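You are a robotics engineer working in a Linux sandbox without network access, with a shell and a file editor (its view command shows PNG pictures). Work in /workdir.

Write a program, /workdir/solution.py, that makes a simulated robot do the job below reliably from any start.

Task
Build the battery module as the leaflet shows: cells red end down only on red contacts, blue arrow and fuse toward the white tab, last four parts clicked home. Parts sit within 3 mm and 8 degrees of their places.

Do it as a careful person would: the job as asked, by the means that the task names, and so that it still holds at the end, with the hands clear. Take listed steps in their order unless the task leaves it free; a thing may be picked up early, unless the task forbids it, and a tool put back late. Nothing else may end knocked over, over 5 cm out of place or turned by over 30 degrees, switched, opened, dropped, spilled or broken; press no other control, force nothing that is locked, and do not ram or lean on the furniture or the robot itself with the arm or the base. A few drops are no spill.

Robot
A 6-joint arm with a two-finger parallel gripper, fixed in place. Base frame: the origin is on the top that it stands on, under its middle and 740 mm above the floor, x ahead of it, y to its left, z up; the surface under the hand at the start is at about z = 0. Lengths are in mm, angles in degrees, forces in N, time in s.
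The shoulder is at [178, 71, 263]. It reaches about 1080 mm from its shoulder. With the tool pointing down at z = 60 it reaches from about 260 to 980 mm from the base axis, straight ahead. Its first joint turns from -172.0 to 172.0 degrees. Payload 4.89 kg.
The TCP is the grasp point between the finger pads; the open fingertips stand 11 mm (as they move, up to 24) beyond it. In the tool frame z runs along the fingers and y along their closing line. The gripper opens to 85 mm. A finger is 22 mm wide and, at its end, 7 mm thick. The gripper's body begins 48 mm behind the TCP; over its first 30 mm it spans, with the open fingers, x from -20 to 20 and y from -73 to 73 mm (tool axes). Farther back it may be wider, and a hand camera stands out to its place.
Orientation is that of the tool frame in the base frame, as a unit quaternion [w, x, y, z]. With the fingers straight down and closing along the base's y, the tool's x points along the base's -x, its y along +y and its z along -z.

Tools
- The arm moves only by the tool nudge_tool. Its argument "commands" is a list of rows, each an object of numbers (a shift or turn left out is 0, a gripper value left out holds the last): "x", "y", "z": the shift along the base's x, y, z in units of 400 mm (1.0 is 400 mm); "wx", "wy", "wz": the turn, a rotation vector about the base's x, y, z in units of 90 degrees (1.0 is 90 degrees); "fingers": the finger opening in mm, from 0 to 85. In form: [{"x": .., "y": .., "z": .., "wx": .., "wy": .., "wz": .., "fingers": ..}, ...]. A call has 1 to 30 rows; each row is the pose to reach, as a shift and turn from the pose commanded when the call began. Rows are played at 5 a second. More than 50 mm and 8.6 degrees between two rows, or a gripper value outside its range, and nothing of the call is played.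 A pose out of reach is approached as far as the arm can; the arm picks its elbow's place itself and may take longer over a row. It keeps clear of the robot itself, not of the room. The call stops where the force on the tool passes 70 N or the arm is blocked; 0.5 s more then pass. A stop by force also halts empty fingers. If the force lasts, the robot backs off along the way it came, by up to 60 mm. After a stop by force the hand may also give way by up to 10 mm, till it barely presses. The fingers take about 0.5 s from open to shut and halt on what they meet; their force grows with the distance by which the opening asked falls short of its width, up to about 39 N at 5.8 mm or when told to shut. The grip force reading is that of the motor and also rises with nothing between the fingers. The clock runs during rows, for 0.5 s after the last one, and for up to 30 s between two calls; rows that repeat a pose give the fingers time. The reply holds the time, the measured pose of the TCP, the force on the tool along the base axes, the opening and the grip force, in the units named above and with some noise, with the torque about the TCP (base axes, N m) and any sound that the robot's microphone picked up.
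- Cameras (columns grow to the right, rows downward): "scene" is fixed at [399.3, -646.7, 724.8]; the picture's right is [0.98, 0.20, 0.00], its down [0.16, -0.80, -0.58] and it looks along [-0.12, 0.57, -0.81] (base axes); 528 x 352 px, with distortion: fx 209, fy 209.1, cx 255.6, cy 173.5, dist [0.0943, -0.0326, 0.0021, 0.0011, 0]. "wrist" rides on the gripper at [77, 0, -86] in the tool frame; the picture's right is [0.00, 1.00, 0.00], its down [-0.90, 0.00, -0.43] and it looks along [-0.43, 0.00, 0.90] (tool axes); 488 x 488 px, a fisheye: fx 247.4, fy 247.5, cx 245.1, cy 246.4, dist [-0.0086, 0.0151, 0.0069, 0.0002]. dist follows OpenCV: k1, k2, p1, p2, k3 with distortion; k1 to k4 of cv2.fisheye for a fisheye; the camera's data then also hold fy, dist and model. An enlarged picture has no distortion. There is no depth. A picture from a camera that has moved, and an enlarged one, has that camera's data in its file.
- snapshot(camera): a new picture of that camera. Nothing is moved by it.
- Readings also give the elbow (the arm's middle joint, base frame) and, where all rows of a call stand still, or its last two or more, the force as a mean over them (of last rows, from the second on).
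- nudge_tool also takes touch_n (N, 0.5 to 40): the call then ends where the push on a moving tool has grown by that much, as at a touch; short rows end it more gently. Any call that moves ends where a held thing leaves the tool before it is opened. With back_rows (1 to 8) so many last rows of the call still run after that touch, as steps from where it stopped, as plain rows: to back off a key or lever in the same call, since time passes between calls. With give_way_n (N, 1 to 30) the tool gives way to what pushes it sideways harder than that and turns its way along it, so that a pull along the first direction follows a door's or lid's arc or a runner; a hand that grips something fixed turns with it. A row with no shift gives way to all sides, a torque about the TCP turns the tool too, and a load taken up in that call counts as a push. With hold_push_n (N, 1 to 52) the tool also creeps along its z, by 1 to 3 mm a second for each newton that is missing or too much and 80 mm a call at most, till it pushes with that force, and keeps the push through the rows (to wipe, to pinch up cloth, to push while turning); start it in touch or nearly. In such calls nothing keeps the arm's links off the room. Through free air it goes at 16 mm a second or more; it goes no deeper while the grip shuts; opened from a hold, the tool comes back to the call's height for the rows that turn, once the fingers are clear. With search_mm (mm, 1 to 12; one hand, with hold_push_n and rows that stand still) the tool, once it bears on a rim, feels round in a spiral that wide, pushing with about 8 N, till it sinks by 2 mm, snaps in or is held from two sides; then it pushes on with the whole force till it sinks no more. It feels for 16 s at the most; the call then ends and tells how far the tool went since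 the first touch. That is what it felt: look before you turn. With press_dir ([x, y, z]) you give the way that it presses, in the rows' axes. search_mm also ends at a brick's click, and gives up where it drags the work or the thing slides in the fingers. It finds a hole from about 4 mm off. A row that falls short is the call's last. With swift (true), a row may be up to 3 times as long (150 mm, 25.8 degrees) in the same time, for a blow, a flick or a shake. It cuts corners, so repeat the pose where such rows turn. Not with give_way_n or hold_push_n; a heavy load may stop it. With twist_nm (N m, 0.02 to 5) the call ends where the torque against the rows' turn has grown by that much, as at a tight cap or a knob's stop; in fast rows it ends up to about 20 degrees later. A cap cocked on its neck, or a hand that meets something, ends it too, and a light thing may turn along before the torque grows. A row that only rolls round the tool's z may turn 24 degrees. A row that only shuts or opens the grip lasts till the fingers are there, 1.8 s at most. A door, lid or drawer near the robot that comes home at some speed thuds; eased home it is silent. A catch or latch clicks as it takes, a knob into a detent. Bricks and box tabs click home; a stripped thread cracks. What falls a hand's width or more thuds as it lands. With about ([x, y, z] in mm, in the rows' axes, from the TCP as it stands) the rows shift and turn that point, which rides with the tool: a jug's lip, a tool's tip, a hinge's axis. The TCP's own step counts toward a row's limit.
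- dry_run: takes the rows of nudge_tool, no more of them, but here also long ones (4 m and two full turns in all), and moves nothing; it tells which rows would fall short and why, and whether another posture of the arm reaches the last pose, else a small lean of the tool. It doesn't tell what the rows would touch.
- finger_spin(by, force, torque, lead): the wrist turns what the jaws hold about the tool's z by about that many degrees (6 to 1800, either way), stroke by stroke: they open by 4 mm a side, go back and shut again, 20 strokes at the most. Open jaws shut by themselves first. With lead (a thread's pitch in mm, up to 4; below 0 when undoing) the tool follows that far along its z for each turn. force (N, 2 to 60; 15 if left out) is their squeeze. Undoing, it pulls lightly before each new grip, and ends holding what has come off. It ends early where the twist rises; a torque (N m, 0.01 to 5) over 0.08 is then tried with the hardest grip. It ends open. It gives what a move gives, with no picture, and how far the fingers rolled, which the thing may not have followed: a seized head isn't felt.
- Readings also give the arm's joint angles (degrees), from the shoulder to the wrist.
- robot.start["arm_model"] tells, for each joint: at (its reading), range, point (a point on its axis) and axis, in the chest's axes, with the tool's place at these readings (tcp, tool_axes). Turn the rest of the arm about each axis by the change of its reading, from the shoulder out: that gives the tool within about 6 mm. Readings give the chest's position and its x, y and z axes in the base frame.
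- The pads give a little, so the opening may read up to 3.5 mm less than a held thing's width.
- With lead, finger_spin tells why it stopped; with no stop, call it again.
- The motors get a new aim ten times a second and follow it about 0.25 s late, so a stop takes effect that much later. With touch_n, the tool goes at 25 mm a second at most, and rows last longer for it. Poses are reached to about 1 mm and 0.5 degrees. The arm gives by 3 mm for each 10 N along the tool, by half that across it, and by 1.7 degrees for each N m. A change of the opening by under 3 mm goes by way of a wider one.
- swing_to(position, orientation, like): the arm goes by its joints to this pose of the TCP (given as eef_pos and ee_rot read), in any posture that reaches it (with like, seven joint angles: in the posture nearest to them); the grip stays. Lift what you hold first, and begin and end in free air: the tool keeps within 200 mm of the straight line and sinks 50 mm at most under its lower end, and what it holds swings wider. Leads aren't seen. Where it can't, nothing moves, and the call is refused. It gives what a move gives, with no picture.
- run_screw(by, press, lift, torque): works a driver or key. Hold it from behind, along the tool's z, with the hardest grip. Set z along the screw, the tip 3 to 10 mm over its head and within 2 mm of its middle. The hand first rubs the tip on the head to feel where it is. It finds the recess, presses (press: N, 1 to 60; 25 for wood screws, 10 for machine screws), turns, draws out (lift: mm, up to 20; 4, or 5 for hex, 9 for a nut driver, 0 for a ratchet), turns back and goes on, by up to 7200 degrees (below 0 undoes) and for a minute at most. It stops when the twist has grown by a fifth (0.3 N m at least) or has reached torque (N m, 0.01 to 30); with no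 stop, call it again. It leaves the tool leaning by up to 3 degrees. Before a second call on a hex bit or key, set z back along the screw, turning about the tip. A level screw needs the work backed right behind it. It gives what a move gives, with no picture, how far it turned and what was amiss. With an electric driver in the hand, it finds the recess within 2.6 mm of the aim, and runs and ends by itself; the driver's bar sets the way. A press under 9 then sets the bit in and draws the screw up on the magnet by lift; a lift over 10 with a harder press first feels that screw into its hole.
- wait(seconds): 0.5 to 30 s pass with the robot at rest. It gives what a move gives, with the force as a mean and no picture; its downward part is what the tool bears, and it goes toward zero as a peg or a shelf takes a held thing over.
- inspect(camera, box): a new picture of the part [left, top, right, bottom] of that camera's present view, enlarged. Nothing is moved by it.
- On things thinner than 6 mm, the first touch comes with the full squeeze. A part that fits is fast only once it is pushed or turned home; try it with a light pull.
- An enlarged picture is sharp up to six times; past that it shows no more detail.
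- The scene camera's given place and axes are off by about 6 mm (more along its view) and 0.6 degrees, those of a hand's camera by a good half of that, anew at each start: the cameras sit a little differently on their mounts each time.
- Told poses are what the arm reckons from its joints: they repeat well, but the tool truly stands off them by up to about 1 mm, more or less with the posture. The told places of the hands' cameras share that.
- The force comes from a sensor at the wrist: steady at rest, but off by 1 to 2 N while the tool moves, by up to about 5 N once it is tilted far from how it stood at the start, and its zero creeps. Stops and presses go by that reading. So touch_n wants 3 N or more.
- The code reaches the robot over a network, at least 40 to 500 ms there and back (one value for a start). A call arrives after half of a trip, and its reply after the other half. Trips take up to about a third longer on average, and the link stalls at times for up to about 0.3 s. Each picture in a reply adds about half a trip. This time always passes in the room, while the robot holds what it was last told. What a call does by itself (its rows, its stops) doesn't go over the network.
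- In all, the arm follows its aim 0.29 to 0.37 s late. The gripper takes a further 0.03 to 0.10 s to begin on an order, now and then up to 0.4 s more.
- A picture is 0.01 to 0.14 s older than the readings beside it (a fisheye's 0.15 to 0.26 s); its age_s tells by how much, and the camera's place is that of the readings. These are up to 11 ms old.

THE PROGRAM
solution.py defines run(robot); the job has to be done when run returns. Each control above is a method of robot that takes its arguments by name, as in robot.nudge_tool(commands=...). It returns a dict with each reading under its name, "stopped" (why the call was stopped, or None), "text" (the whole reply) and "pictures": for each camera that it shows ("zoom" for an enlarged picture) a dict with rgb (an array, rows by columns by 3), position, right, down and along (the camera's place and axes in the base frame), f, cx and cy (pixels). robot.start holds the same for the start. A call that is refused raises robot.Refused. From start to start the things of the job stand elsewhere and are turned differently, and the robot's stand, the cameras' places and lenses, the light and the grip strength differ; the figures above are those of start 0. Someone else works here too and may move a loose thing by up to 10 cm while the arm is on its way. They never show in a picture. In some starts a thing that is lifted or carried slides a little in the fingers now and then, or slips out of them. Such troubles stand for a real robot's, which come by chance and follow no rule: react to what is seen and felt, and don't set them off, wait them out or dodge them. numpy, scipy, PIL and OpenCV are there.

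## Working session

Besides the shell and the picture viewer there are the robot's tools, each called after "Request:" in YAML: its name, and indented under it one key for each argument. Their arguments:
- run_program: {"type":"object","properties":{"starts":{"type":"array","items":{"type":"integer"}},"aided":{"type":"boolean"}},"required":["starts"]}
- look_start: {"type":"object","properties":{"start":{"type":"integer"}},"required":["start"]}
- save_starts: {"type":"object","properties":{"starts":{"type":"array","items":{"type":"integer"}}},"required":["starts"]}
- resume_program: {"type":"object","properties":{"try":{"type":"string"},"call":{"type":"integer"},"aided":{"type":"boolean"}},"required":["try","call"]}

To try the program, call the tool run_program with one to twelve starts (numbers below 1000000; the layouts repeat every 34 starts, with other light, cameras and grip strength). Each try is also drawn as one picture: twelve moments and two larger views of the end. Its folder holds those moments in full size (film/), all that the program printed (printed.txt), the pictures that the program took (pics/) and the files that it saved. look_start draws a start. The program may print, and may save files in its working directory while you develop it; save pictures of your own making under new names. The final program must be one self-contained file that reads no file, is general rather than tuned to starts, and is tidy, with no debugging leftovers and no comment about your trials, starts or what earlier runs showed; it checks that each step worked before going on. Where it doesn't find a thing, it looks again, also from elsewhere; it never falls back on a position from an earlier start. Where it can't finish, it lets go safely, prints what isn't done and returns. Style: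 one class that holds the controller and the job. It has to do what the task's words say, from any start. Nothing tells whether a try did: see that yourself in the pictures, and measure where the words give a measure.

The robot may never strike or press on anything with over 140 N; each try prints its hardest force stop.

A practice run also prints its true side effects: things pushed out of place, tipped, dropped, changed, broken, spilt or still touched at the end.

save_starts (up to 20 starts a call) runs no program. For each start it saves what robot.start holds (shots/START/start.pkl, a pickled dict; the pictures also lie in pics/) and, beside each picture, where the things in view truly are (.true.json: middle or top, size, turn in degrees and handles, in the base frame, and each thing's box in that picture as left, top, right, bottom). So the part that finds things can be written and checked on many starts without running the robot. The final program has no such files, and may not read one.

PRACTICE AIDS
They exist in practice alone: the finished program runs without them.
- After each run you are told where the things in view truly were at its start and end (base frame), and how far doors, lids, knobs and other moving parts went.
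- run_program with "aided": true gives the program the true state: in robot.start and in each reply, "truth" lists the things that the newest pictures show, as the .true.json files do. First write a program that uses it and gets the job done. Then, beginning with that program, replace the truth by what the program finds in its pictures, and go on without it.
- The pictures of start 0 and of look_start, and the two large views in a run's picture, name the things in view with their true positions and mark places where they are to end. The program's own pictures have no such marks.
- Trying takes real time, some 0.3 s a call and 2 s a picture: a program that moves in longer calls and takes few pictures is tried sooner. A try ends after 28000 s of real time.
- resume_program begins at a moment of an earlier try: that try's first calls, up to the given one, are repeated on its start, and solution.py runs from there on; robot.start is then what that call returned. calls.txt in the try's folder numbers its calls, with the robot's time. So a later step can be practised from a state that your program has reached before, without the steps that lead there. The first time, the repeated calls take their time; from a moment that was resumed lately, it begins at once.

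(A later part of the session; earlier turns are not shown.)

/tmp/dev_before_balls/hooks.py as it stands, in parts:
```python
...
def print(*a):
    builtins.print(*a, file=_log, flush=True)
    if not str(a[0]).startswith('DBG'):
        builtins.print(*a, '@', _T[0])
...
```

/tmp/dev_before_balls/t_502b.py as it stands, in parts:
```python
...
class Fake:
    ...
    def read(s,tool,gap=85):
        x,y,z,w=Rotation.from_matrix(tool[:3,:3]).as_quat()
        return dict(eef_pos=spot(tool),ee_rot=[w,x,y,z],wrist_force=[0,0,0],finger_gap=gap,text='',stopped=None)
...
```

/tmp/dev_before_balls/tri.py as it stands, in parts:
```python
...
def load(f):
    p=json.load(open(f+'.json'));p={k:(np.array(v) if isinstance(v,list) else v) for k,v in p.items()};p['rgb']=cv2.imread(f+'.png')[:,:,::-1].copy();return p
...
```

Request:
run_program:
  starts: [600,601,602,603,604,605,606,607,608,609,610,611]
  aided: false

```text
start 600: the program ran to its end; ended at 752 s after 534 calls; force stops 0; side effects: none; picture: runs/066_start600/film.png
truly, at the start (base frame, mm): green battery cell middle [514.0, 23.0, 33.0], turned 159.0 degrees; green battery cell middle [404.0, -15.0, 13.0], turned -44.0 degrees; green battery cell middle [393.0, -99.0, 39.0], turned -62.0 degrees; green battery cell middle [439.0, -274.0, 33.0], turned -62.0 degrees; green battery cell middle [323.0, -233.0, 33.0], turned -169.0 degrees; green battery cell middle [334.0, -117.0, 39.0], turned 7.0 degrees; green battery cell middle [403.0, -342.0, 33.0], turned -63.0 degrees; bus plate middle [556.0, -458.0, 27.0], turned 114.0 degrees; spacer sleeve middle [637.0, -560.0, 13.0], turned -158.0 degrees; guard board middle [713.0, -417.0, 15.0], turned -122.0 degrees; retainer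 cap middle [767.0, -194.0, 9.0], turned 2.0 degrees; orange fuse middle [812.0, -407.0, 5.0], turned -155.0 degrees; module case middle [666.0, -116.0, 68.0], turned 116.0 degrees; module lid middle [975.0, -423.0, 7.0], turned 61.0 degrees; contact base middle [570.0, -278.0, 22.0], turned -45.0 degrees; board rest middle [714.0, -346.0, 5.0], turned -45.0 degrees
truly, at the end (base frame, mm): module case middle [573.0, -276.0, 92.0], turned 103.0 degrees; module lid middle [573.0, -276.0, 161.0], turned 135.0 degrees; contact base middle [571.0, -278.0, 22.0], turned -45.0 degrees; board rest middle [714.0, -346.0, 5.0], turned -45.0 degrees; cell rack middle [355.0, -98.0, 9.0], turned -48.0 degrees; fuse block middle [826.0, -439.0, 9.0], turned -67.0 degrees; module leaflet middle [856.0, -56.0, 133.0], turned -42.0 degrees
The module is built.

start 601: the program ran to its end; ended at 856 s after 500 calls; force stops 0; side effects: none; picture: runs/066_start601/film.png
truly, at the start (base frame, mm): green battery cell middle [936.0, -215.0, 33.0], turned -133.0 degrees; green battery cell middle [802.0, -226.0, 13.0], turned 23.0 degrees; green battery cell middle [754.0, -300.0, 33.0], turned -137.0 degrees; green battery cell middle [550.0, -399.0, 33.0], turned 44.0 degrees; green battery cell middle [779.0, -102.0, 39.0], turned -127.0 degrees; green battery cell middle [730.0, -120.0, 39.0], turned -104.0 degrees; green battery cell middle [682.0, -138.0, 39.0], turned -81.0 degrees; bus plate middle [469.0, -148.0, 27.0], turned 173.0 degrees; spacer sleeve middle [393.0, -381.0, 13.0], turned -2.0 degrees; guard board middle [672.0, -396.0, 10.0], turned -8.0 degrees; retainer cap middle [250.0, -414.0, 9.0], turned 23.0 degrees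; orange fuse middle [164.0, -229.0, 5.0], turned 133.0 degrees; module case middle [912.0, -378.0, 68.0], turned 124.0 degrees; module lid middle [278.0, -335.0, 7.0], turned 179.0 degrees; fuse block middle [295.0, -245.0, 9.0], turned 180.0 degrees; contact base middle [550.0, -256.0, 22.0], turned 180.0 degrees
truly, at the end (base frame, mm): module case middle [550.0, -259.0, 92.0], turned 115.0 degrees; module lid middle [550.0, -259.0, 162.0], turned 180.0 degrees; contact base middle [550.0, -256.0, 22.0], turned 179.0 degrees; board rest middle [400.0, -310.0, 5.0], turned 180.0 degrees; cell rack middle [740.0, -146.0, 9.0], turned -159.0 degrees; module leaflet middle [489.0, -567.0, 133.0], turned -178.0 degrees; fuse block middle [295.0, -245.0, 9.0], turned 180.0 degrees
The module is built.

start 602: the program ran to its end; ended at 926 s after 528 calls; force stops 0; side effects: none; picture: runs/066_start602/film.png
truly, at the start (base frame, mm): green battery cell middle [971.0, -388.0, 33.0], turned 112.0 degrees; green battery cell middle [816.0, -128.0, 39.0], turned 126.0 degrees; green battery cell middle [766.0, -113.0, 39.0], turned 149.0 degrees; green battery cell middle [445.0, -221.0, 33.0], turned -39.0 degrees; green battery cell middle [857.0, -82.0, 39.0], turned -165.0 degrees; green battery cell middle [807.0, -67.0, 39.0], turned -142.0 degrees; green battery cell middle [758.0, -52.0, 39.0], turned -119.0 degrees; bus plate middle [515.0, -103.0, 27.0], turned -48.0 degrees; spacer sleeve middle [262.0, -337.0, 13.0], turned 91.0 degrees; guard board middle [379.0, -67.0, 10.0], turned 153.0 degrees; retainer cap middle [384.0, -165.0, 9.0], turned -135.0 degrees; orange fuse middle [189.0, -209.0, 5.0], turned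 -4.0 degrees; module case middle [790.0, -364.0, 68.0], turned 137.0 degrees; module lid middle [164.0, -324.0, 7.0], turned 139.0 degrees; module leaflet middle [478.0, -613.0, 133.0], turned -178.0 degrees; board rest middle [400.0, -310.0, 5.0], turned 180.0 degrees
truly, at the end (base frame, mm): module case middle [550.0, -260.0, 92.0], turned 134.0 degrees; module lid middle [551.0, -261.0, 162.0], turned 180.0 degrees; contact base middle [551.0, -257.0, 22.0], turned 180.0 degrees; board rest middle [400.0, -310.0, 5.0], turned 180.0 degrees; fuse block middle [295.0, -245.0, 9.0], turned 180.0 degrees; module leaflet middle [478.0, -613.0, 133.0], turned -178.0 degrees; cell rack middle [799.0, -94.0, 9.0], turned 163.0 degrees
Trouble: the lid is not where it was seen.
The module is built.

start 603: the program ran to its end; ended at 853 s after 550 calls; force stops 0; side effects: none; picture: runs/066_start603/film.png
truly, at the start (base frame, mm): green battery cell middle [828.0, -131.0, 33.0], turned 152.0 degrees; green battery cell middle [805.0, -274.0, 39.0], turned 138.0 degrees; green battery cell middle [753.0, -269.0, 39.0], turned 161.0 degrees; green battery cell middle [706.0, -352.0, 33.0], turned 34.0 degrees; green battery cell middle [836.0, -220.0, 39.0], turned -153.0 degrees; green battery cell middle [784.0, -216.0, 39.0], turned -130.0 degrees; green battery cell middle [676.0, -104.0, 33.0], turned 72.0 degrees; bus plate middle [471.0, -101.0, 27.0], turned -153.0 degrees; spacer sleeve middle [419.0, -209.0, 13.0], turned -84.0 degrees; guard board middle [348.0, -103.0, 10.0], turned 88.0 degrees; retainer cap middle [395.0, 56.0, 9.0], turned 120.0 degrees; orange fuse middle [295.0, -182.0, 5.0], turned 40.0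 degrees; module case middle [512.0, -390.0, 68.0], turned -111.0 degrees; module lid middle [216.0, -349.0, 7.0], turned 144.0 degrees
truly, at the end (base frame, mm): module case middle [550.0, -260.0, 92.0], turned -93.0 degrees; module lid middle [550.0, -260.0, 161.0], turned 180.0 degrees; contact base middle [550.0, -256.0, 22.0], turned 180.0 degrees; board rest middle [400.0, -310.0, 5.0], turned 180.0 degrees; cell rack middle [781.0, -244.0, 9.0], turned 175.0 degrees; fuse block middle [295.0, -245.0, 9.0], turned 180.0 degrees; module leaflet middle [434.0, -565.0, 133.0], turned -179.0 degrees
Trouble: the cell did not come down on the table.
The module is built.

start 604: the program ran to its end; ended at 804 s after 545 calls; force stops 0; side effects: none; picture: runs/066_start604/film.png
truly, at the start (base frame, mm): green battery cell middle [914.0, -271.0, 33.0], turned -115.0 degrees; green battery cell middle [786.0, -326.0, 39.0], turned 138.0 degrees; green battery cell middle [734.0, -322.0, 39.0], turned 161.0 degrees; green battery cell middle [612.0, -332.0, 33.0], turned -135.0 degrees; green battery cell middle [817.0, -273.0, 39.0], turned -153.0 degrees; green battery cell middle [645.0, -146.0, 33.0], turned -23.0 degrees; green battery cell middle [713.0, -264.0, 39.0], turned -107.0 degrees; bus plate middle [394.0, -176.0, 27.0], turned -31.0 degrees; spacer sleeve middle [166.0, -378.0, 13.0], turned 172.0 degrees; guard board middle [518.0, -449.0, 10.0], turned 120.0 degrees; retainer cap middle [229.0, -158.0, 9.0], turned 32.0 degrees; orange fuse middle [242.0, -220.0, 5.0], turned 143.0 degrees; module case middle [812.0, -439.0, 68.0], turned -159.0 degrees; module lid middle [271.0, -463.0, 7.0], turned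 158.0 degrees; contact base middle [500.0, -306.0, 22.0], turned 180.0 degrees; cell rack middle [763.0, -296.0, 9.0], turned 175.0 degrees
truly, at the end (base frame, mm): module case middle [500.0, -311.0, 92.0], turned -171.0 degrees; module lid middle [500.0, -310.0, 161.0], turned -180.0 degrees; contact base middle [500.0, -307.0, 22.0], turned -179.0 degrees; board rest middle [350.0, -360.0, 5.0], turned 180.0 degrees; module leaflet middle [567.0, -628.0, 133.0], turned 180.0 degrees; fuse block middle [245.0, -295.0, 9.0], turned 180.0 degrees; cell rack middle [763.0, -297.0, 9.0], turned 175.0 degrees
Trouble: the cell has left the fingers.
The module is built.

start 605: the program ran to its end; ended at 883 s after 577 calls; force stops 0; side effects: none; picture: runs/066_start605/film.png
truly, at the start (base frame, mm): green battery cell middle [763.0, -390.0, 33.0], turned 7.0 degrees; green battery cell middle [702.0, -401.0, 33.0], turned 108.0 degrees; green battery cell middle [557.0, -447.0, 33.0], turned 164.0 degrees; green battery cell middle [454.0, -448.0, 33.0], turned 94.0 degrees; green battery cell middle [682.0, -59.0, 33.0], turned 55.0 degrees; green battery cell middle [621.0, -73.0, 33.0], turned -171.0 degrees; green battery cell middle [512.0, -268.0, 13.0], turned 90.0 degrees; bus plate middle [258.0, -217.0, 27.0], turned -177.0 degrees; spacer sleeve middle [288.0, -77.0, 13.0], turned 161.0 degrees; guard board middle [385.0, -140.0, 10.0], turned -30.0 degrees; retainer cap middle [157.0, -161.0, 9.0], turned 163.0 degrees; orange fuse middle [171.0, -219.0, 5.0], turned -106.0 degrees; module case middle [537.0, -155.0, 68.0], turned 86.0 degrees; module lid middle [113.0, -460.0, 7.0], turned -59.0 degrees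; contact base middle [400.0, -306.0, 22.0], turned 180.0 degrees; board rest middle [250.0, -360.0, 5.0], turned 180.0 degrees
truly, at the end (base frame, mm): module case middle [400.0, -310.0, 92.0], turned 59.0 degrees; module lid middle [400.0, -310.0, 161.0], turned 1.0 degrees; contact base middle [400.0, -307.0, 22.0], turned 180.0 degrees; board rest middle [250.0, -360.0, 5.0], turned 180.0 degrees; cell rack middle [650.0, -275.0, 9.0], turned -180.0 degrees; fuse block middle [145.0, -295.0, 9.0], turned 180.0 degrees; module leaflet middle [320.0, -665.0, 133.0], turned -180.0 degrees
The module is built.

start 606: the program ran to its end; ended at 897 s after 548 calls; force stops 0; side effects: none; picture: runs/066_start606/film.png
truly, at the start (base frame, mm): green battery cell middle [539.0, -20.0, 33.0], turned -35.0 degrees; green battery cell middle [401.0, -26.0, 39.0], turned -101.0 degrees; green battery cell middle [424.0, -72.0, 39.0], turned -78.0 degrees; green battery cell middle [752.0, -143.0, 33.0], turned -143.0 degrees; green battery cell middle [339.0, -27.0, 39.0], turned -32.0 degrees; green battery cell middle [362.0, -74.0, 39.0], turned -9.0 degrees; green battery cell middle [597.0, -87.0, 33.0], turned 48.0 degrees; bus plate middle [465.0, -261.0, 27.0], turned 96.0 degrees; spacer sleeve middle [644.0, -387.0, 13.0], turned -176.0 degrees; guard board middle [877.0, -282.0, 10.0], turned 53.0 degrees; retainer cap middle [537.0, -314.0, 9.0], turned 123.0 degrees; orange fuse middle [633.0, -490.0, 5.0], turned -131.0 degrees; module case middle [503.0, 134.0, 68.0], turned 26.0 degrees; module lid middle [1026.0, -274.0, 7.0], turned -33.0 degrees; cell rack middle [387.0, -61.0, 9.0], turned -64.0 degrees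; contact base middle [641.0, -207.0, 22.0], turned -45.0 degrees
truly, at the end (base frame, mm): module case middle [644.0, -205.0, 92.0], turned -4.0 degrees; module lid middle [644.0, -205.0, 161.0], turned -45.0 degrees; contact base middle [642.0, -208.0, 22.0], turned -45.0 degrees; board rest middle [785.0, -275.0, 5.0], turned -45.0 degrees; fuse block middle [813.0, -396.0, 9.0], turned -45.0 degrees; module leaflet middle [877.0, 41.0, 133.0], turned -38.0 degrees; cell rack middle [387.0, -62.0, 9.0], turned -64.0 degrees
The module is built.

start 607: the program ran to its end; ended at 951 s after 556 calls; force stops 0; side effects: none; picture: runs/066_start607/film.png
truly, at the start (base frame, mm): green battery cell middle [916.0, -403.0, 33.0], turned -107.0 degrees; green battery cell middle [799.0, -255.0, 39.0], turned 160.0 degrees; green battery cell middle [652.0, -460.0, 33.0], turned -135.0 degrees; green battery cell middle [479.0, -468.0, 33.0], turned -64.0 degrees; green battery cell middle [807.0, -194.0, 39.0], turned -131.0 degrees; green battery cell middle [757.0, -209.0, 39.0], turned -108.0 degrees; green battery cell middle [544.0, -177.0, 33.0], turned -135.0 degrees; bus plate middle [301.0, -217.0, 27.0], turned -5.0 degrees; spacer sleeve middle [493.0, -109.0, 13.0], turned 33.0 degrees; guard board middle [392.0, -383.0, 19.0], turned 116.0 degrees; retainer cap middle [142.0, -462.0, 9.0], turned 15.0 degrees; orange fuse middle [75.0, -290.0, 5.0], turned -65.0 degrees; module case middle [765.0, -401.0, 68.0], turned -54.0 degrees; module lid middle [221.0, -391.0, 7.0], turned 178.0 degrees; contact base middle [500.0, -306.0, 22.0], turned 180.0 degrees; board rest middle [350.0, -360.0, 5.0], turned 180.0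 degrees
truly, at the end (base frame, mm): module case middle [500.0, -310.0, 92.0], turned -50.0 degrees; module lid middle [500.0, -310.0, 161.0], turned -179.0 degrees; contact base middle [500.0, -306.0, 22.0], turned -180.0 degrees; board rest middle [350.0, -360.0, 5.0], turned -180.0 degrees; module leaflet middle [463.0, -628.0, 133.0], turned -173.0 degrees; fuse block middle [245.0, -295.0, 9.0], turned 180.0 degrees; cell rack middle [766.0, -235.0, 9.0], turned -163.0 degrees
Trouble: the case is not where it was seen.
The module is built.

start 608: the program ran to its end; ended at 1179 s after 796 calls; force stops 0; side effects: none; picture: runs/066_start608/film.png
truly, at the start (base frame, mm): green battery cell middle [994.0, -278.0, 33.0], turned 10.0 degrees; green battery cell middle [876.0, -303.0, 39.0], turned 143.0 degrees; green battery cell middle [763.0, -454.0, 33.0], turned -178.0 degrees; green battery cell middle [702.0, -202.0, 33.0], turned -44.0 degrees; green battery cell middle [902.0, -247.0, 39.0], turned -148.0 degrees; green battery cell middle [850.0, -247.0, 39.0], turned -125.0 degrees; green battery cell middle [789.0, -185.0, 13.0], turned 2.0 degrees; bus plate middle [564.0, -166.0, 27.0], turned 25.0 degrees; spacer sleeve middle [443.0, -485.0, 13.0], turned -176.0 degrees; guard board middle [621.0, -449.0, 10.0], turned -120.0 degrees; retainer cap middle [303.0, -167.0, 9.0], turned 17.0 degrees; orange fuse middle [262.0, -402.0, 5.0], turned -31.0 degrees; module case middle [961.0, -404.0, 68.0], turned -60.0 degrees; module lid middle [320.0, -607.0, 7.0], turned 128.0 degrees; fuse block middle [345.0, -295.0, 9.0], turned 180.0 degrees; board rest middle [450.0, -360.0, 5.0], turned 180.0 degrees
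truly, at the end (base frame, mm): module case middle [600.0, -310.0, 92.0], turned -74.0 degrees; module lid middle [600.0, -310.0, 161.0], turned 180.0 degrees; contact base middle [600.0, -307.0, 22.0], turned -180.0 degrees; board rest middle [450.0, -360.0, 5.0], turned 180.0 degrees; fuse block middle [345.0, -295.0, 9.0], turned 180.0 degrees; cell rack middle [850.0, -275.0, 9.0], turned -180.0 degrees; module leaflet middle [670.0, -634.0, 133.0], turned -179.0 degrees
Trouble: the cell has left the fingers.
Trouble: the cell has left the fingers.
Trouble: the cell does not sit in its place.
Trouble: the cell has left the fingers.
Trouble: the cell does not sit in its place.
Trouble: the cell has left the fingers.
Trouble: the cell does not sit in its place.
Trouble: the case is not where it was seen.
The module is built.

start 609: the program ran to its end; ended at 1074 s after 614 calls; force stops 0; side effects: none; picture: runs/066_start609/film.png
truly, at the start (base frame, mm): green battery cell middle [793.0, -518.0, 33.0], turned 172.0 degrees; green battery cell middle [695.0, -358.0, 33.0], turned -114.0 degrees; green battery cell middle [732.0, -243.0, 39.0], turned -176.0 degrees; green battery cell middle [573.0, -450.0, 33.0], turned -165.0 degrees; green battery cell middle [789.0, -165.0, 39.0], turned -130.0 degrees; green battery cell middle [740.0, -181.0, 39.0], turned -107.0 degrees; green battery cell middle [690.0, -197.0, 39.0], turned -84.0 degrees; bus plate middle [407.0, -164.0, 27.0], turned 176.0 degrees; spacer sleeve middle [339.0, -290.0, 13.0], turned -97.0 degrees; guard board middle [382.0, -471.0, 10.0], turned 137.0 degrees; retainer cap middle [307.0, -73.0, 9.0], turned -70.0 degrees; orange fuse middle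 [305.0, -161.0, 5.0], turned 57.0 degrees; module case middle [716.0, -441.0, 68.0], turned 5.0 degrees; module lid middle [60.0, -388.0, 7.0], turned 118.0 degrees; contact base middle [500.0, -306.0, 22.0], turned 180.0 degrees; board rest middle [350.0, -360.0, 5.0], turned 180.0 degrees
truly, at the end (base frame, mm): module case middle [500.0, -310.0, 92.0], turned -6.0 degrees; module lid middle [500.0, -310.0, 161.0], turned -180.0 degrees; contact base middle [500.0, -307.0, 22.0], turned -180.0 degrees; board rest middle [350.0, -360.0, 5.0], turned 180.0 degrees; fuse block middle [245.0, -295.0, 9.0], turned 180.0 degrees; cell rack middle [748.0, -208.0, 9.0], turned -162.0 degrees; module leaflet middle [474.0, -658.0, 133.0], turned -175.0 degrees
Trouble: the cell has left the fingers.
Trouble: the cell does not sit in its place.
Trouble: the cell has left the fingers.
The module is built.

start 610: the program ran to its end; ended at 732 s after 549 calls; force stops 0; side effects: none; picture: runs/066_start610/film.png
truly, at the start (base frame, mm): green battery cell middle [1006.0, -258.0, 33.0], turned -38.0 degrees; green battery cell middle [859.0, -260.0, 39.0], turned 140.0 degrees; green battery cell middle [808.0, -258.0, 39.0], turned 163.0 degrees; green battery cell middle [503.0, -359.0, 33.0], turned 5.0 degrees; green battery cell middle [900.0, -83.0, 33.0], turned 4.0 degrees; green battery cell middle [836.0, -203.0, 39.0], turned -128.0 degrees; green battery cell middle [784.0, -200.0, 39.0], turned -105.0 degrees; bus plate middle [641.0, -96.0, 27.0], turned -42.0 degrees; spacer sleeve middle [332.0, -477.0, 13.0], turned -59.0 degrees; guard board middle [550.0, -458.0, 10.0], turned -140.0 degrees; retainer cap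 middle [450.0, -133.0, 9.0], turned -171.0 degrees; orange fuse middle [415.0, -207.0, 5.0], turned 24.0 degrees; module case middle [764.0, -423.0, 68.0], turned 173.0 degrees; module lid middle [224.0, -158.0, 7.0], turned -75.0 degrees; contact base middle [600.0, -257.0, 22.0], turned 180.0 degrees; board rest middle [450.0, -310.0, 5.0], turned 180.0 degrees
truly, at the end (base frame, mm): module case middle [600.0, -261.0, 92.0], turned 171.0 degrees; module lid middle [600.0, -261.0, 161.0], turned 0.0 degrees; contact base middle [600.0, -257.0, 22.0], turned 180.0 degrees; board rest middle [450.0, -310.0, 5.0], turned 180.0 degrees; cell rack middle [835.0, -231.0, 9.0], turned 177.0 degrees; fuse block middle [345.0, -245.0, 9.0], turned 180.0 degrees; module leaflet middle [560.0, -628.0, 133.0], turned 179.0 degrees
The module is built.

start 611: the program ran to its end; ended at 934 s after 532 calls; force stops 0; side effects: none; picture: runs/066_start611/film.png
truly, at the start (base frame, mm): green battery cell middle [803.0, -271.0, 39.0], turned -129.0 degrees; green battery cell middle [727.0, -308.0, 39.0], turned 143.0 degrees; green battery cell middle [635.0, -430.0, 33.0], turned 21.0 degrees; green battery cell middle [608.0, -373.0, 13.0], turned -88.0 degrees; green battery cell middle [771.0, -176.0, 13.0], turned -178.0 degrees; green battery cell middle [705.0, -56.0, 33.0], turned 71.0 degrees; green battery cell middle [649.0, -252.0, 39.0], turned -102.0 degrees; bus plate middle [471.0, -116.0, 27.0], turned -50.0 degrees; spacer sleeve middle [361.0, -106.0, 13.0], turned -159.0 degrees; guard board middle [322.0, -353.0, 18.0], turned 88.0 degrees; retainer cap middle [272.0, -221.0, 9.0], turned -123.0 degrees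; orange fuse middle [101.0, -264.0, 5.0], turned -67.0 degrees; module case middle [465.0, -453.0, 68.0], turned -147.0 degrees; module lid middle [192.0, -458.0, 7.0], turned 14.0 degrees; fuse block middle [245.0, -295.0, 9.0], turned 180.0 degrees; board rest middle [346.0, -380.0, 5.0], turned 180.0 degrees
truly, at the end (base frame, mm): module case middle [501.0, -310.0, 92.0], turned -133.0 degrees; module lid middle [501.0, -310.0, 161.0], turned 0.0 degrees; contact base middle [500.0, -307.0, 22.0], turned -180.0 degrees; board rest middle [346.0, -380.0, 5.0], turned 179.0 degrees; cell rack middle [701.0, -280.0, 9.0], turned 180.0 degrees; fuse block middle [245.0, -295.0, 9.0], turned 180.0 degrees; module leaflet middle [561.0, -649.0, 133.0], turned 179.0 degrees
Trouble: the cell has left the fingers.
The module is built.
```

```bash
cd /workdir; cat dev/t_inside.py; python3 dev/t_inside.py 066 "{600:(573,-276,-45),601:(550,-260,180),602:(550,-260,180),603:(550,-260,180),604:(500,-310,180),605:(400,-310,180),606:(644,-205,-45),607:(500,-310,180),608:(600,-310,180),609:(500,-310,180),610:(600,-261,180),611:(500,-310,180)}"
```

```text
import sys,os
exec(open('/workdir/dev/env.py').read())
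bases=eval(sys.argv[2]); ims=[]
for s,(x,y,yaw) in bases.items():
    d=f'/workdir/runs/{sys.argv[1]}_start{s}/pics'
    base=standing(x,y,0,yaw-90)
    got={}
    for f in sorted(glob.glob(d+'/*_zoom.json'),key=lambda f:int(os.path.basename(f).split('_')[0]))[4:]:
        p=json.load(open(f)); c=np.array(p['position'])
        if abs(np.hypot(*(c[:2]-[x,y]))-77)<8 and p['along'][2]<-0.88:
            if abs(c[2]-257)<3.5 and 'plate' not in got: got['cell']=f
            if abs(c[2]-300)<3.5 and 'cell' in got and 'plate' not in got: got['plate']=f
            if abs(c[2]-257)<3.5 and 'plate' not in got: got['cell']=f
        if abs(np.hypot(*(c[:2]-[x,y]))-77)<30 and p['along'][2]<-0.88 and abs(c[2]-323)<3.5: got['fuse']=f
    for name,z in (('cell',81),('plate',84.5),('fuse',125)):
        if name not in got: ims.append(np.zeros((211,211,3),np.uint8)); continue
        v=make_view(loadpic(got[name][:-5]))
        a=np.ascontiguousarray(rectify(v,base@shift(z=z),52.5,2))
        cv2.putText(a,f'{s} {name}',(3,14),0,0.5,(255,255,0),1); cv2.arrowedLine(a,(180,200),(206,200),(255,255,0),1,tipLength=.3)
        ims.append(a)
sheet(ims,9)
```

View /workdir/dev/m.png

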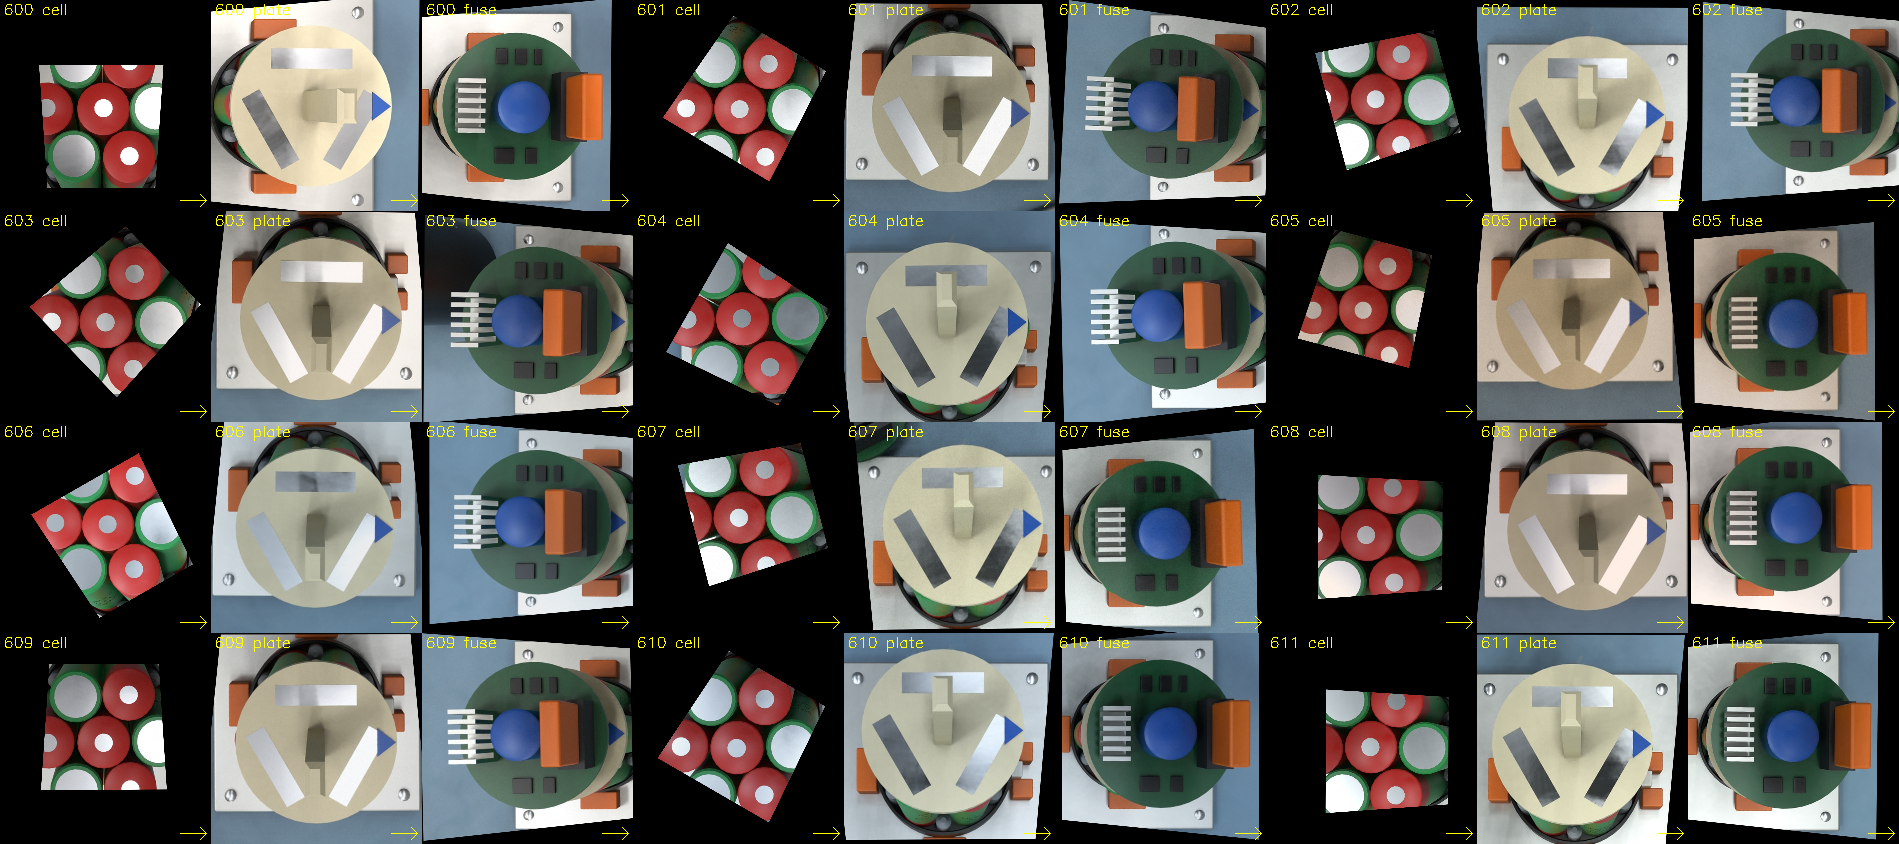

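```bash
cd /workdir; cat runs/066_start608/printed.txt | cut -c1-200 | tail -12; head -3 runs/066_start608/calls.txt; grep -v "s \(nudge_tool\|dry_run\|inspect\|snapshot\)$" runs/066_start608/calls.txt | head; cat > dev/t_seq.py <<'E'
import sys,os
exec(open('/workdir/dev/env.py').read())
d=f'/workdir/runs/{sys.argv[1]}/pics'
fs=sorted(glob.glob(d+'/*.json'),key=lambda f:int(os.path.basename(f).split('_')[0]))
for f in fs:
    p=json.load(open(f)); 
    print(os.path.basename(f), np.array(p['position']).round(0), round(p['along'][2],2)) if '.true' not in f else 0
E
python3 dev/t_seq.py 066_start608 | head -150
```

```text
Trouble: the cell has left the fingers.
Trouble: the cell has left the fingers.
Trouble: the cell does not sit in its place.
Trouble: the cell has left the fingers.
Trouble: the cell does not sit in its place.
Trouble: the cell has left the fingers.
Trouble: the cell does not sit in its place.
Trouble: the case is not where it was seen.
The module is built.
1 1.5 s nudge_tool
2 1.6 s snapshot
3 3.9 s dry_run
000_wrist.json [ 251. -360.  366.] -0.9
000_scene.json [  53. -648.  565.] -0.8
002_wrist.json [ 251. -360.  426.] -0.9
006_wrist.json [ 371. -220.  426.] -0.9
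009_wrist.json [ 608. -260.  426.] -0.9
013_wrist.json [ 843. -302.  426.] -0.9
017_zoom.json [ 603. -387.  286.] -0.9
021_zoom.json [ 526. -311.  196.] -0.9
024_zoom.json [ 601. -233.  285.] -0.9
028_zoom.json [ 678. -310.  196.] -0.9
032_wrist.json [ 769. -166.  261.] -0.9
033_zoom.json [ 769. -166.  261.] -0.9
036_zoom.json [ 768. -165.  195.] -0.9
045_zoom.json [ 651. -279.  202.] -0.9
055_zoom.json [ 651. -278.  256.] -0.9
058_wrist.json [ 828. -418.  261.] -0.9
059_zoom.json [ 828. -418.  261.] -0.9
063_zoom.json [ 830. -419.  195.] -0.9
071_zoom.json [ 620. -264.  201.] -0.9
081_zoom.json [ 619. -265.  257.] -0.9
085_wrist.json [ 852. -169.  260.] -0.9
086_zoom.json [ 852. -169.  260.] -0.9
089_zoom.json [ 850. -172.  201.] -0.9
098_zoom.json [ 677. -244.  202.] -0.9
107_zoom.json [ 678. -244.  257.] -0.9
110_wrist.json [ 828. -116.  222.] -0.9
111_zoom.json [ 828. -116.  222.] -0.9
115_zoom.json [ 786. -111.  161.] -0.9
123_wrist.json [689. -25. 160.] -0.9
124_zoom.json [689. -25. 160.] -0.9
137_wrist.json [ 593. -263.  426.] -0.9
140_wrist.json [ 854. -257.  426.] -0.9
144_wrist.json [ 366. -256.  426.] -0.9
147_wrist.json [618. -82. 260.] -0.9
148_zoom.json [617. -82. 260.] -0.9
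152_zoom.json [ 606. -117.  208.] -0.9
163_wrist.json [ 626. -255.  426.] -0.9
167_wrist.json [ 342. -238.  426.] -0.9
170_wrist.json [ 860. -287.  426.] -0.9
174_zoom.json [ 599. -361.  256.] -0.9
179_zoom.json [ 666. -247.  257.] -0.9
183_wrist.json [ 636. -229.  426.] -0.9
186_wrist.json [ 376. -238.  426.] -0.9
190_wrist.json [ 851. -292.  426.] -0.9
193_wrist.json [ 743. -163.  426.] -0.9
196_wrist.json [ 501. -147.  426.] -0.91
200_wrist.json [ 802. -182.  222.] -0.9
201_zoom.json [ 802. -182.  222.] -0.9
204_zoom.json [ 643. -191.  116.] -0.64
213_wrist.json [ 573. -132.  114.] -0.64
221_wrist.json [624. -94. 222.] -0.91
222_zoom.json [624. -94. 222.] -0.91
226_zoom.json [686. -70. 160.] -0.9
233_wrist.json [690. -39. 160.] -0.9
234_zoom.json [690. -39. 160.] -0.9
242_zoom.json [690.  28.  85.] -0.28
251_wrist.json [727. -35. 260.] -0.9
252_zoom.json [727. -35. 260.] -0.9
255_zoom.json [764. -79. 208.] -0.9
263_zoom.json [ 676. -284.  260.] -0.9
271_zoom.json [ 676. -285.  257.] -0.9
274_wrist.json [ 945. -268.  261.] -0.9
275_zoom.json [ 945. -268.  261.] -0.9
278_zoom.json [ 943. -266.  201.] -0.9
286_wrist.json [775. -47. 195.] -0.9
287_zoom.json [775. -47. 195.] -0.9
295_zoom.json [ 704. -119.  203.] -0.97
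302_zoom.json [ 695. -127.  198.] -0.9
311_wrist.json [757. -36. 260.] -0.9
312_zoom.json [757. -36. 260.] -0.91
315_zoom.json [759. -36. 208.] -0.9
322_zoom.json [ 642. -287.  262.] -0.9
331_zoom.json [ 643. -287.  257.] -0.9
334_wrist.json [ 941. -183.  261.] -0.9
335_zoom.json [ 941. -183.  261.] -0.9
338_zoom.json [ 939. -182.  201.] -0.9
346_wrist.json [690. -25. 195.] -0.9
347_zoom.json [690. -25. 195.] -0.9
354_zoom.json [ 689. -126.  203.] -0.97
362_zoom.json [ 691. -137.  197.] -0.9
370_wrist.json [651. -35. 259.] -0.9
371_zoom.json [651. -35. 259.] -0.9
374_zoom.json [651. -36. 209.] -0.9
385_wrist.json [ 602. -273.  426.] -0.9
388_wrist.json [ 838. -251.  426.] -0.9
391_wrist.json [ 351. -260.  425.] -0.9
394_zoom.json [ 623. -248.  256.] -0.9
397_zoom.json [ 556. -365.  257.] -0.9
402_wrist.json [ 572. -271.  426.] -0.9
405_wrist.json [ 815. -265.  425.] -0.9
408_wrist.json [ 334. -235.  426.] -0.9
411_wrist.json [683. -13. 222.] -0.9
412_zoom.json [683. -13. 222.] -0.9
415_zoom.json [ 712. -120.  160.] -0.9
423_wrist.json [ 690. -209.  160.] -0.9
424_zoom.json [ 690. -209.  160.] -0.9
431_zoom.json [ 691. -261.   85.] -0.28
440_wrist.json [ 729. -198.  261.] -0.9
441_zoom.json [ 729. -198.  261.] -0.9
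444_zoom.json [ 653. -201.  208.] -0.9
454_wrist.json [ 626. -284.  426.] -0.9
457_wrist.json [ 854. -224.  426.] -0.9
460_wrist.json [ 332. -231.  426.] -0.9
464_wrist.json [497. -96. 426.] -0.9
467_wrist.json [ 692. -153.  426.] -0.9
470_zoom.json [ 623. -248.  256.] -0.9
473_zoom.json [ 556. -364.  256.] -0.9
477_wrist.json [ 545. -246.  426.] -0.9
480_wrist.json [ 412. -276.  426.] -0.9
483_wrist.json [ 872. -277.  426.] -0.9
487_wrist.json [701. -76. 426.] -0.9
490_wrist.json [504. -73. 426.] -0.9
493_wrist.json [640. -22. 222.] -0.9
494_zoom.json [640. -22. 222.] -0.9
497_zoom.json [670.   0. 159.] -0.9
504_wrist.json [810.  20. 159.] -0.9
505_zoom.json [810.  20. 159.] -0.9
513_zoom.json [ 811. -108.  198.] -0.9
521_wrist.json [734. -73. 260.] -0.9
522_zoom.json [734. -73. 260.] -0.9
525_zoom.json [743. -32. 208.] -0.9
532_zoom.json [ 584. -258.  261.] -0.9
541_zoom.json [ 584. -258.  256.] -0.9
544_wrist.json [ 878. -218.  235.] -0.76
545_zoom.json [ 878. -218.  235.] -0.76
548_zoom.json [ 896. -226.  170.] -0.76
555_wrist.json [710. -62. 173.] -0.77
556_zoom.json [710. -62. 173.] -0.77
565_wrist.json [741. -67. 261.] -0.9
566_zoom.json [741. -67. 261.] -0.9
569_zoom.json [742. -65. 208.] -0.9
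576_zoom.json [ 599. -235.  262.] -0.91
584_zoom.json [ 600. -235.  257.] -0.9
587_wrist.json [563. -91. 247.] -0.9
588_zoom.json [563. -91. 247.] -0.9
591_zoom.json [ 633. -135.  181.] -0.9
599_zoom.json [ 523. -311.  232.] -0.9
607_zoom.json [ 523. -312.  300.] -0.9
610_wrist.json [ 373. -447.  222.] -0.9
611_zoom.json [ 373. -447.  222.] -0.9
614_zoom.json [ 376. -447.  160.] -0.9
621_zoom.json [ 526. -292.  259.] -0.9
629_zoom.json [ 526. -291.  286.] -0.9
632_wrist.json [ 550. -409.  216.] -0.9
633_zoom.json [ 550. -409.  216.] -0.9
637_zoom.json [ 637. -372.  162.] -0.9
644_zoom.json [ 676. -290.  261.] -0.9
652_zoom.json [ 677. -314.  306.] -0.9
655_wrist.json [ 379. -166.  214.] -0.9
656_zoom.json [ 380. -166.  214.] -0.9
```

View /workdir/runs/066_start608/film.png

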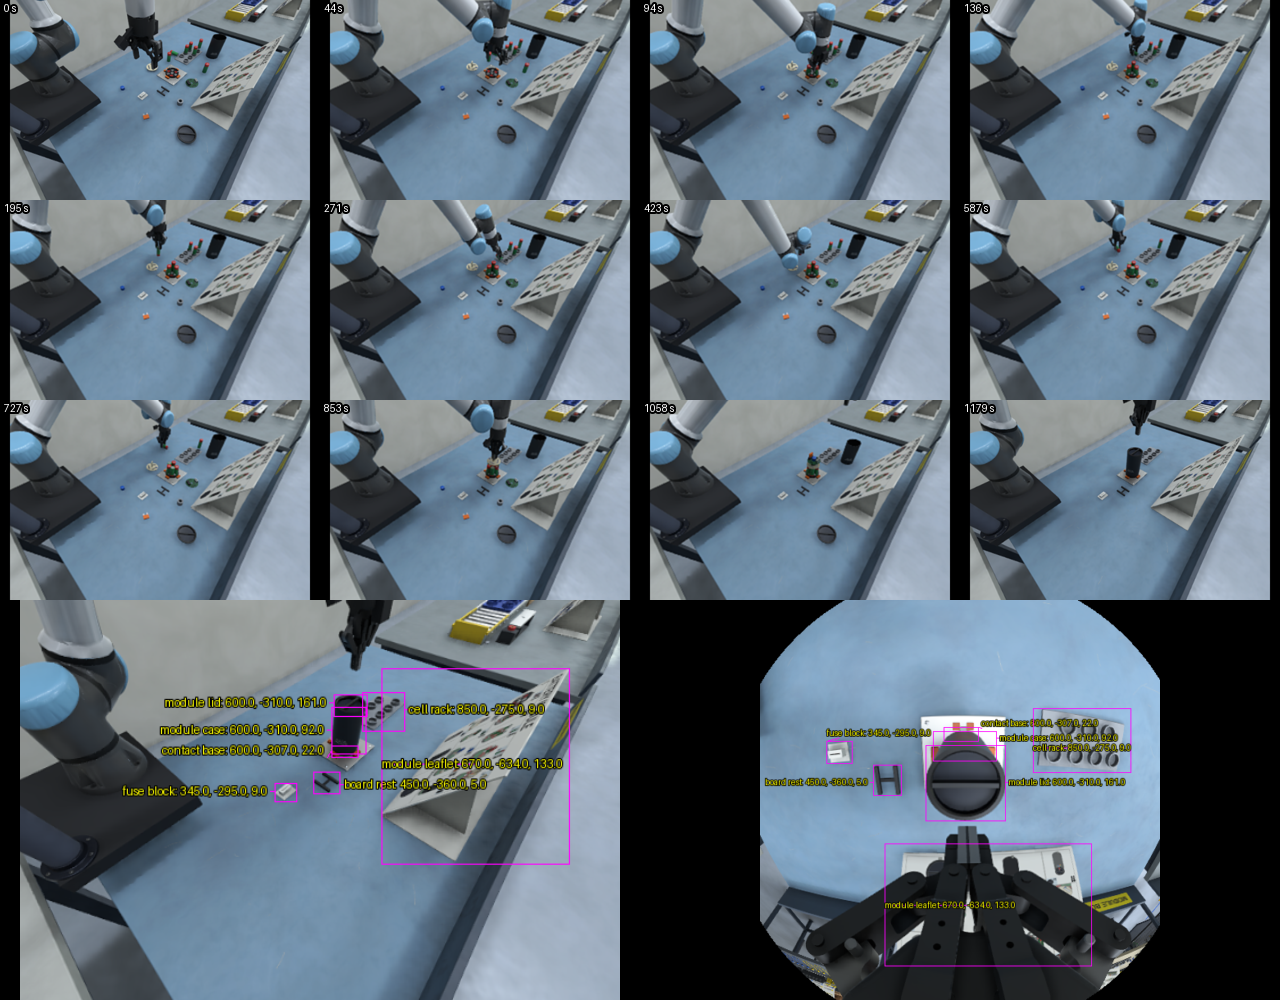

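```bash
cd /workdir; for b in $(ls runs | cut -c1-3 | sort -u); do n=$(ls -d runs/${b}_* | wc -l); if [ $n -ge 5 ]; then echo "$b n=$n inj=$(grep -l 'inject\|forced\|FAULT' runs/${b}_*/solution.py 2>/dev/null | wc -l) $(cat runs/${b}_*/printed.txt | grep -o 'the [a-z ]* has left' | sort | uniq -c | tr '\n' ' ' | tr -s ' ')"; fi; done; cat dev/t_drops.py | head -30; grep -n "PINCHES = " -A32 dev/p2_shapes.py
```

```text
011 n=12 inj=0 
016 n=12 inj=0  21 the cell has left 1 the fuse has left 
017 n=12 inj=0  1 the cap has left 2 the case has left 9 the cell has left 1 the lid has left 2 the sleeve has left 
028 n=12 inj=0 
031 n=12 inj=0  5 the cell has left 1 the fuse has left 
032 n=12 inj=0  4 the cell has left 1 the lid has left 
033 n=12 inj=0  5 the cell has left 
034 n=12 inj=0  9 the cell has left 1 the fuse has left 1 the sleeve has left 
037 n=12 inj=0  1 the board has left 1 the cap has left 3 the cell has left 3 the lid has left 
038 n=12 inj=0  6 the cell has left 1 the fuse has left 1 the lid has left 
039 n=12 inj=0  2 the case has left 9 the cell has left 
040 n=10 inj=0  1 the cap has left 12 the cell has left 1 the fuse has left 2 the lid has left 
055 n=10 inj=0  2 the cell has left 
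057 n=12 inj=0  4 the cell has left 
058 n=6 inj=6  6 the cell has left 
059 n=12 inj=12  2 the board has left 1 the bus plate has left 7 the cell has left 1 the lid has left 
066 n=12 inj=0  8 the cell has left 
import re,glob,sys,numpy as np
for d in sorted(glob.glob(sys.argv[1])):
    L=open(d+'/log.txt').read().split('\n')
    base=[l for l in L if 'DBG cal' in l][0].split('[')[1].split(']')[0]
    for i,l in enumerate(L):
        if 'left the fingers' in l:
            r=[m for m in L[max(i-2,0):i+2] if 'DBG reply' in m]
            print(d[-3:], 'base',base[:14],'at', r[0].split('[')[1].split(']')[0] if r else '?', end=' -> ')
            for m in L[i+1:i+14]:
                if 'Trouble' in m: print(m[13:40],end='; ')
                if 'locate' in m: print(re.sub(r'\[0\.\d+(, 0\.\d+)?\]','',m.split('locate')[1])[:90],end=''); break
            print()
132:PINCHES = {
133-    ("cell", UP): [pinch((0, 0, 50), 26, 10, 0, ALL_ROUND), pinch((0, 0, 59), 26, 6, 0, ALL_ROUND, [0], charge=1)],
134-    ("cell", SIDE): [pinch((x, 0, 13), 26, 8, 1.5, ACROSS, charge=abs(x) / 50) for x in (0, -14, 14)]
135-    + [makeshift((x, 0, 13), 26, 5, 1.5, ACROSS) for x in (-28, 28)]
136-    + [makeshift((0, y, 13), 65, 6, 1.5, ENDWISE) for y in (0, -6, 6)],
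137-    ("bus plate", UP): [pinch((0, 0, 40), 8, 14, 14, ENDWISE), pinch((0, 0, 40), 14, 14, 14, ACROSS, charge=0.5)],
138-    ("sleeve", UP): [pinch((0, 0, 16), 32, 10, 1.5, ALL_ROUND)],
139-    ("sleeve", SIDE): [pinch((0, 0, 16), 32, 8, 1.5, ACROSS), makeshift((0, 0, 16), 26, 8, 1.5, ENDWISE)],
140-    ("board", UP): [pinch((25, 0, 12), 14, 5.5, 5, ENDWISE, spares=(9,)),
141-                    pinch((25, 0, 12), 33.4, 5.5, 5, ACROSS, charge=1),
142-                    makeshift((-25.2, 0, 14), 13, 6, 5, ENDWISE), makeshift((-25.2, 0, 14), 26.4, 6, 5, ACROSS)],
143-    ("cap", UP): [pinch((0, 0, 13), 25, 5, 1.5, ALL_ROUND)],
144-    ("cap", SIDE): [pinch((0, 0, 12.5), 25, 8, 1.5, ACROSS), makeshift((0, 0, 12.5), 18, 8, 1.5, ENDWISE)],
145-    ("fuse", UP): [pinch((0, 0, 25), 29, 5, 18, ACROSS, [0])],
146-    ("fuse", SIDE): [pinch((2.5, 0, 4.5), 29, 4, 1.2, ACROSS, (0, 15, 30, 38, 45))]
147-    + [makeshift((x, 0, 4.5), 29, 3, 1.2, ACROSS, (0, 15)) for x in (-12, 11, 15)]
148-    + [makeshift((-6.1, 0, 4.5), 32.8, 3, 1.2, ENDWISE, (0, 15, 25))]
149-    + [makeshift((-6.1, y, 4.5), 32.8, 3, 1.2, ENDWISE, [35], charge=2) for y in (-8, 8)]
150-    + [makeshift((0, 0, 4.5), 36, 3, 1.2, [a for a in ALL_ROUND if a % 90 in (30, 45, 60)], spares=(20,), charge=3)],
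151-    ("case", UP): [pinch((*polar(41.5, a), 118), 3, 12, 0, (a + 90, a - 90), spares=(14,)) for a in ALL_ROUND],
152-    ("case", SIDE): [makeshift((x, y, 42), 5, 11, 0, ACROSS, (28, 35, 45), spares=(16,), charge=charge)
153-                     for x, charge in ((71, 0), (-71, 6)) for y in (-41, 41)],
154-    ("lid", UP): [pinch((0, 0, 10), 5.6, 4, 5, ENDWISE)]
155-    + [makeshift((*polar(40, a), 10), 6.5, 4, 5, (a + 90, a - 90), spares=(10,))
156-       for a in ALL_ROUND if a % 180 in range(45, 136)],
157-}
158-PINCHES.update({(kind, DOWN): PINCHES[kind, UP] for kind in ("cell", "cap")})
```

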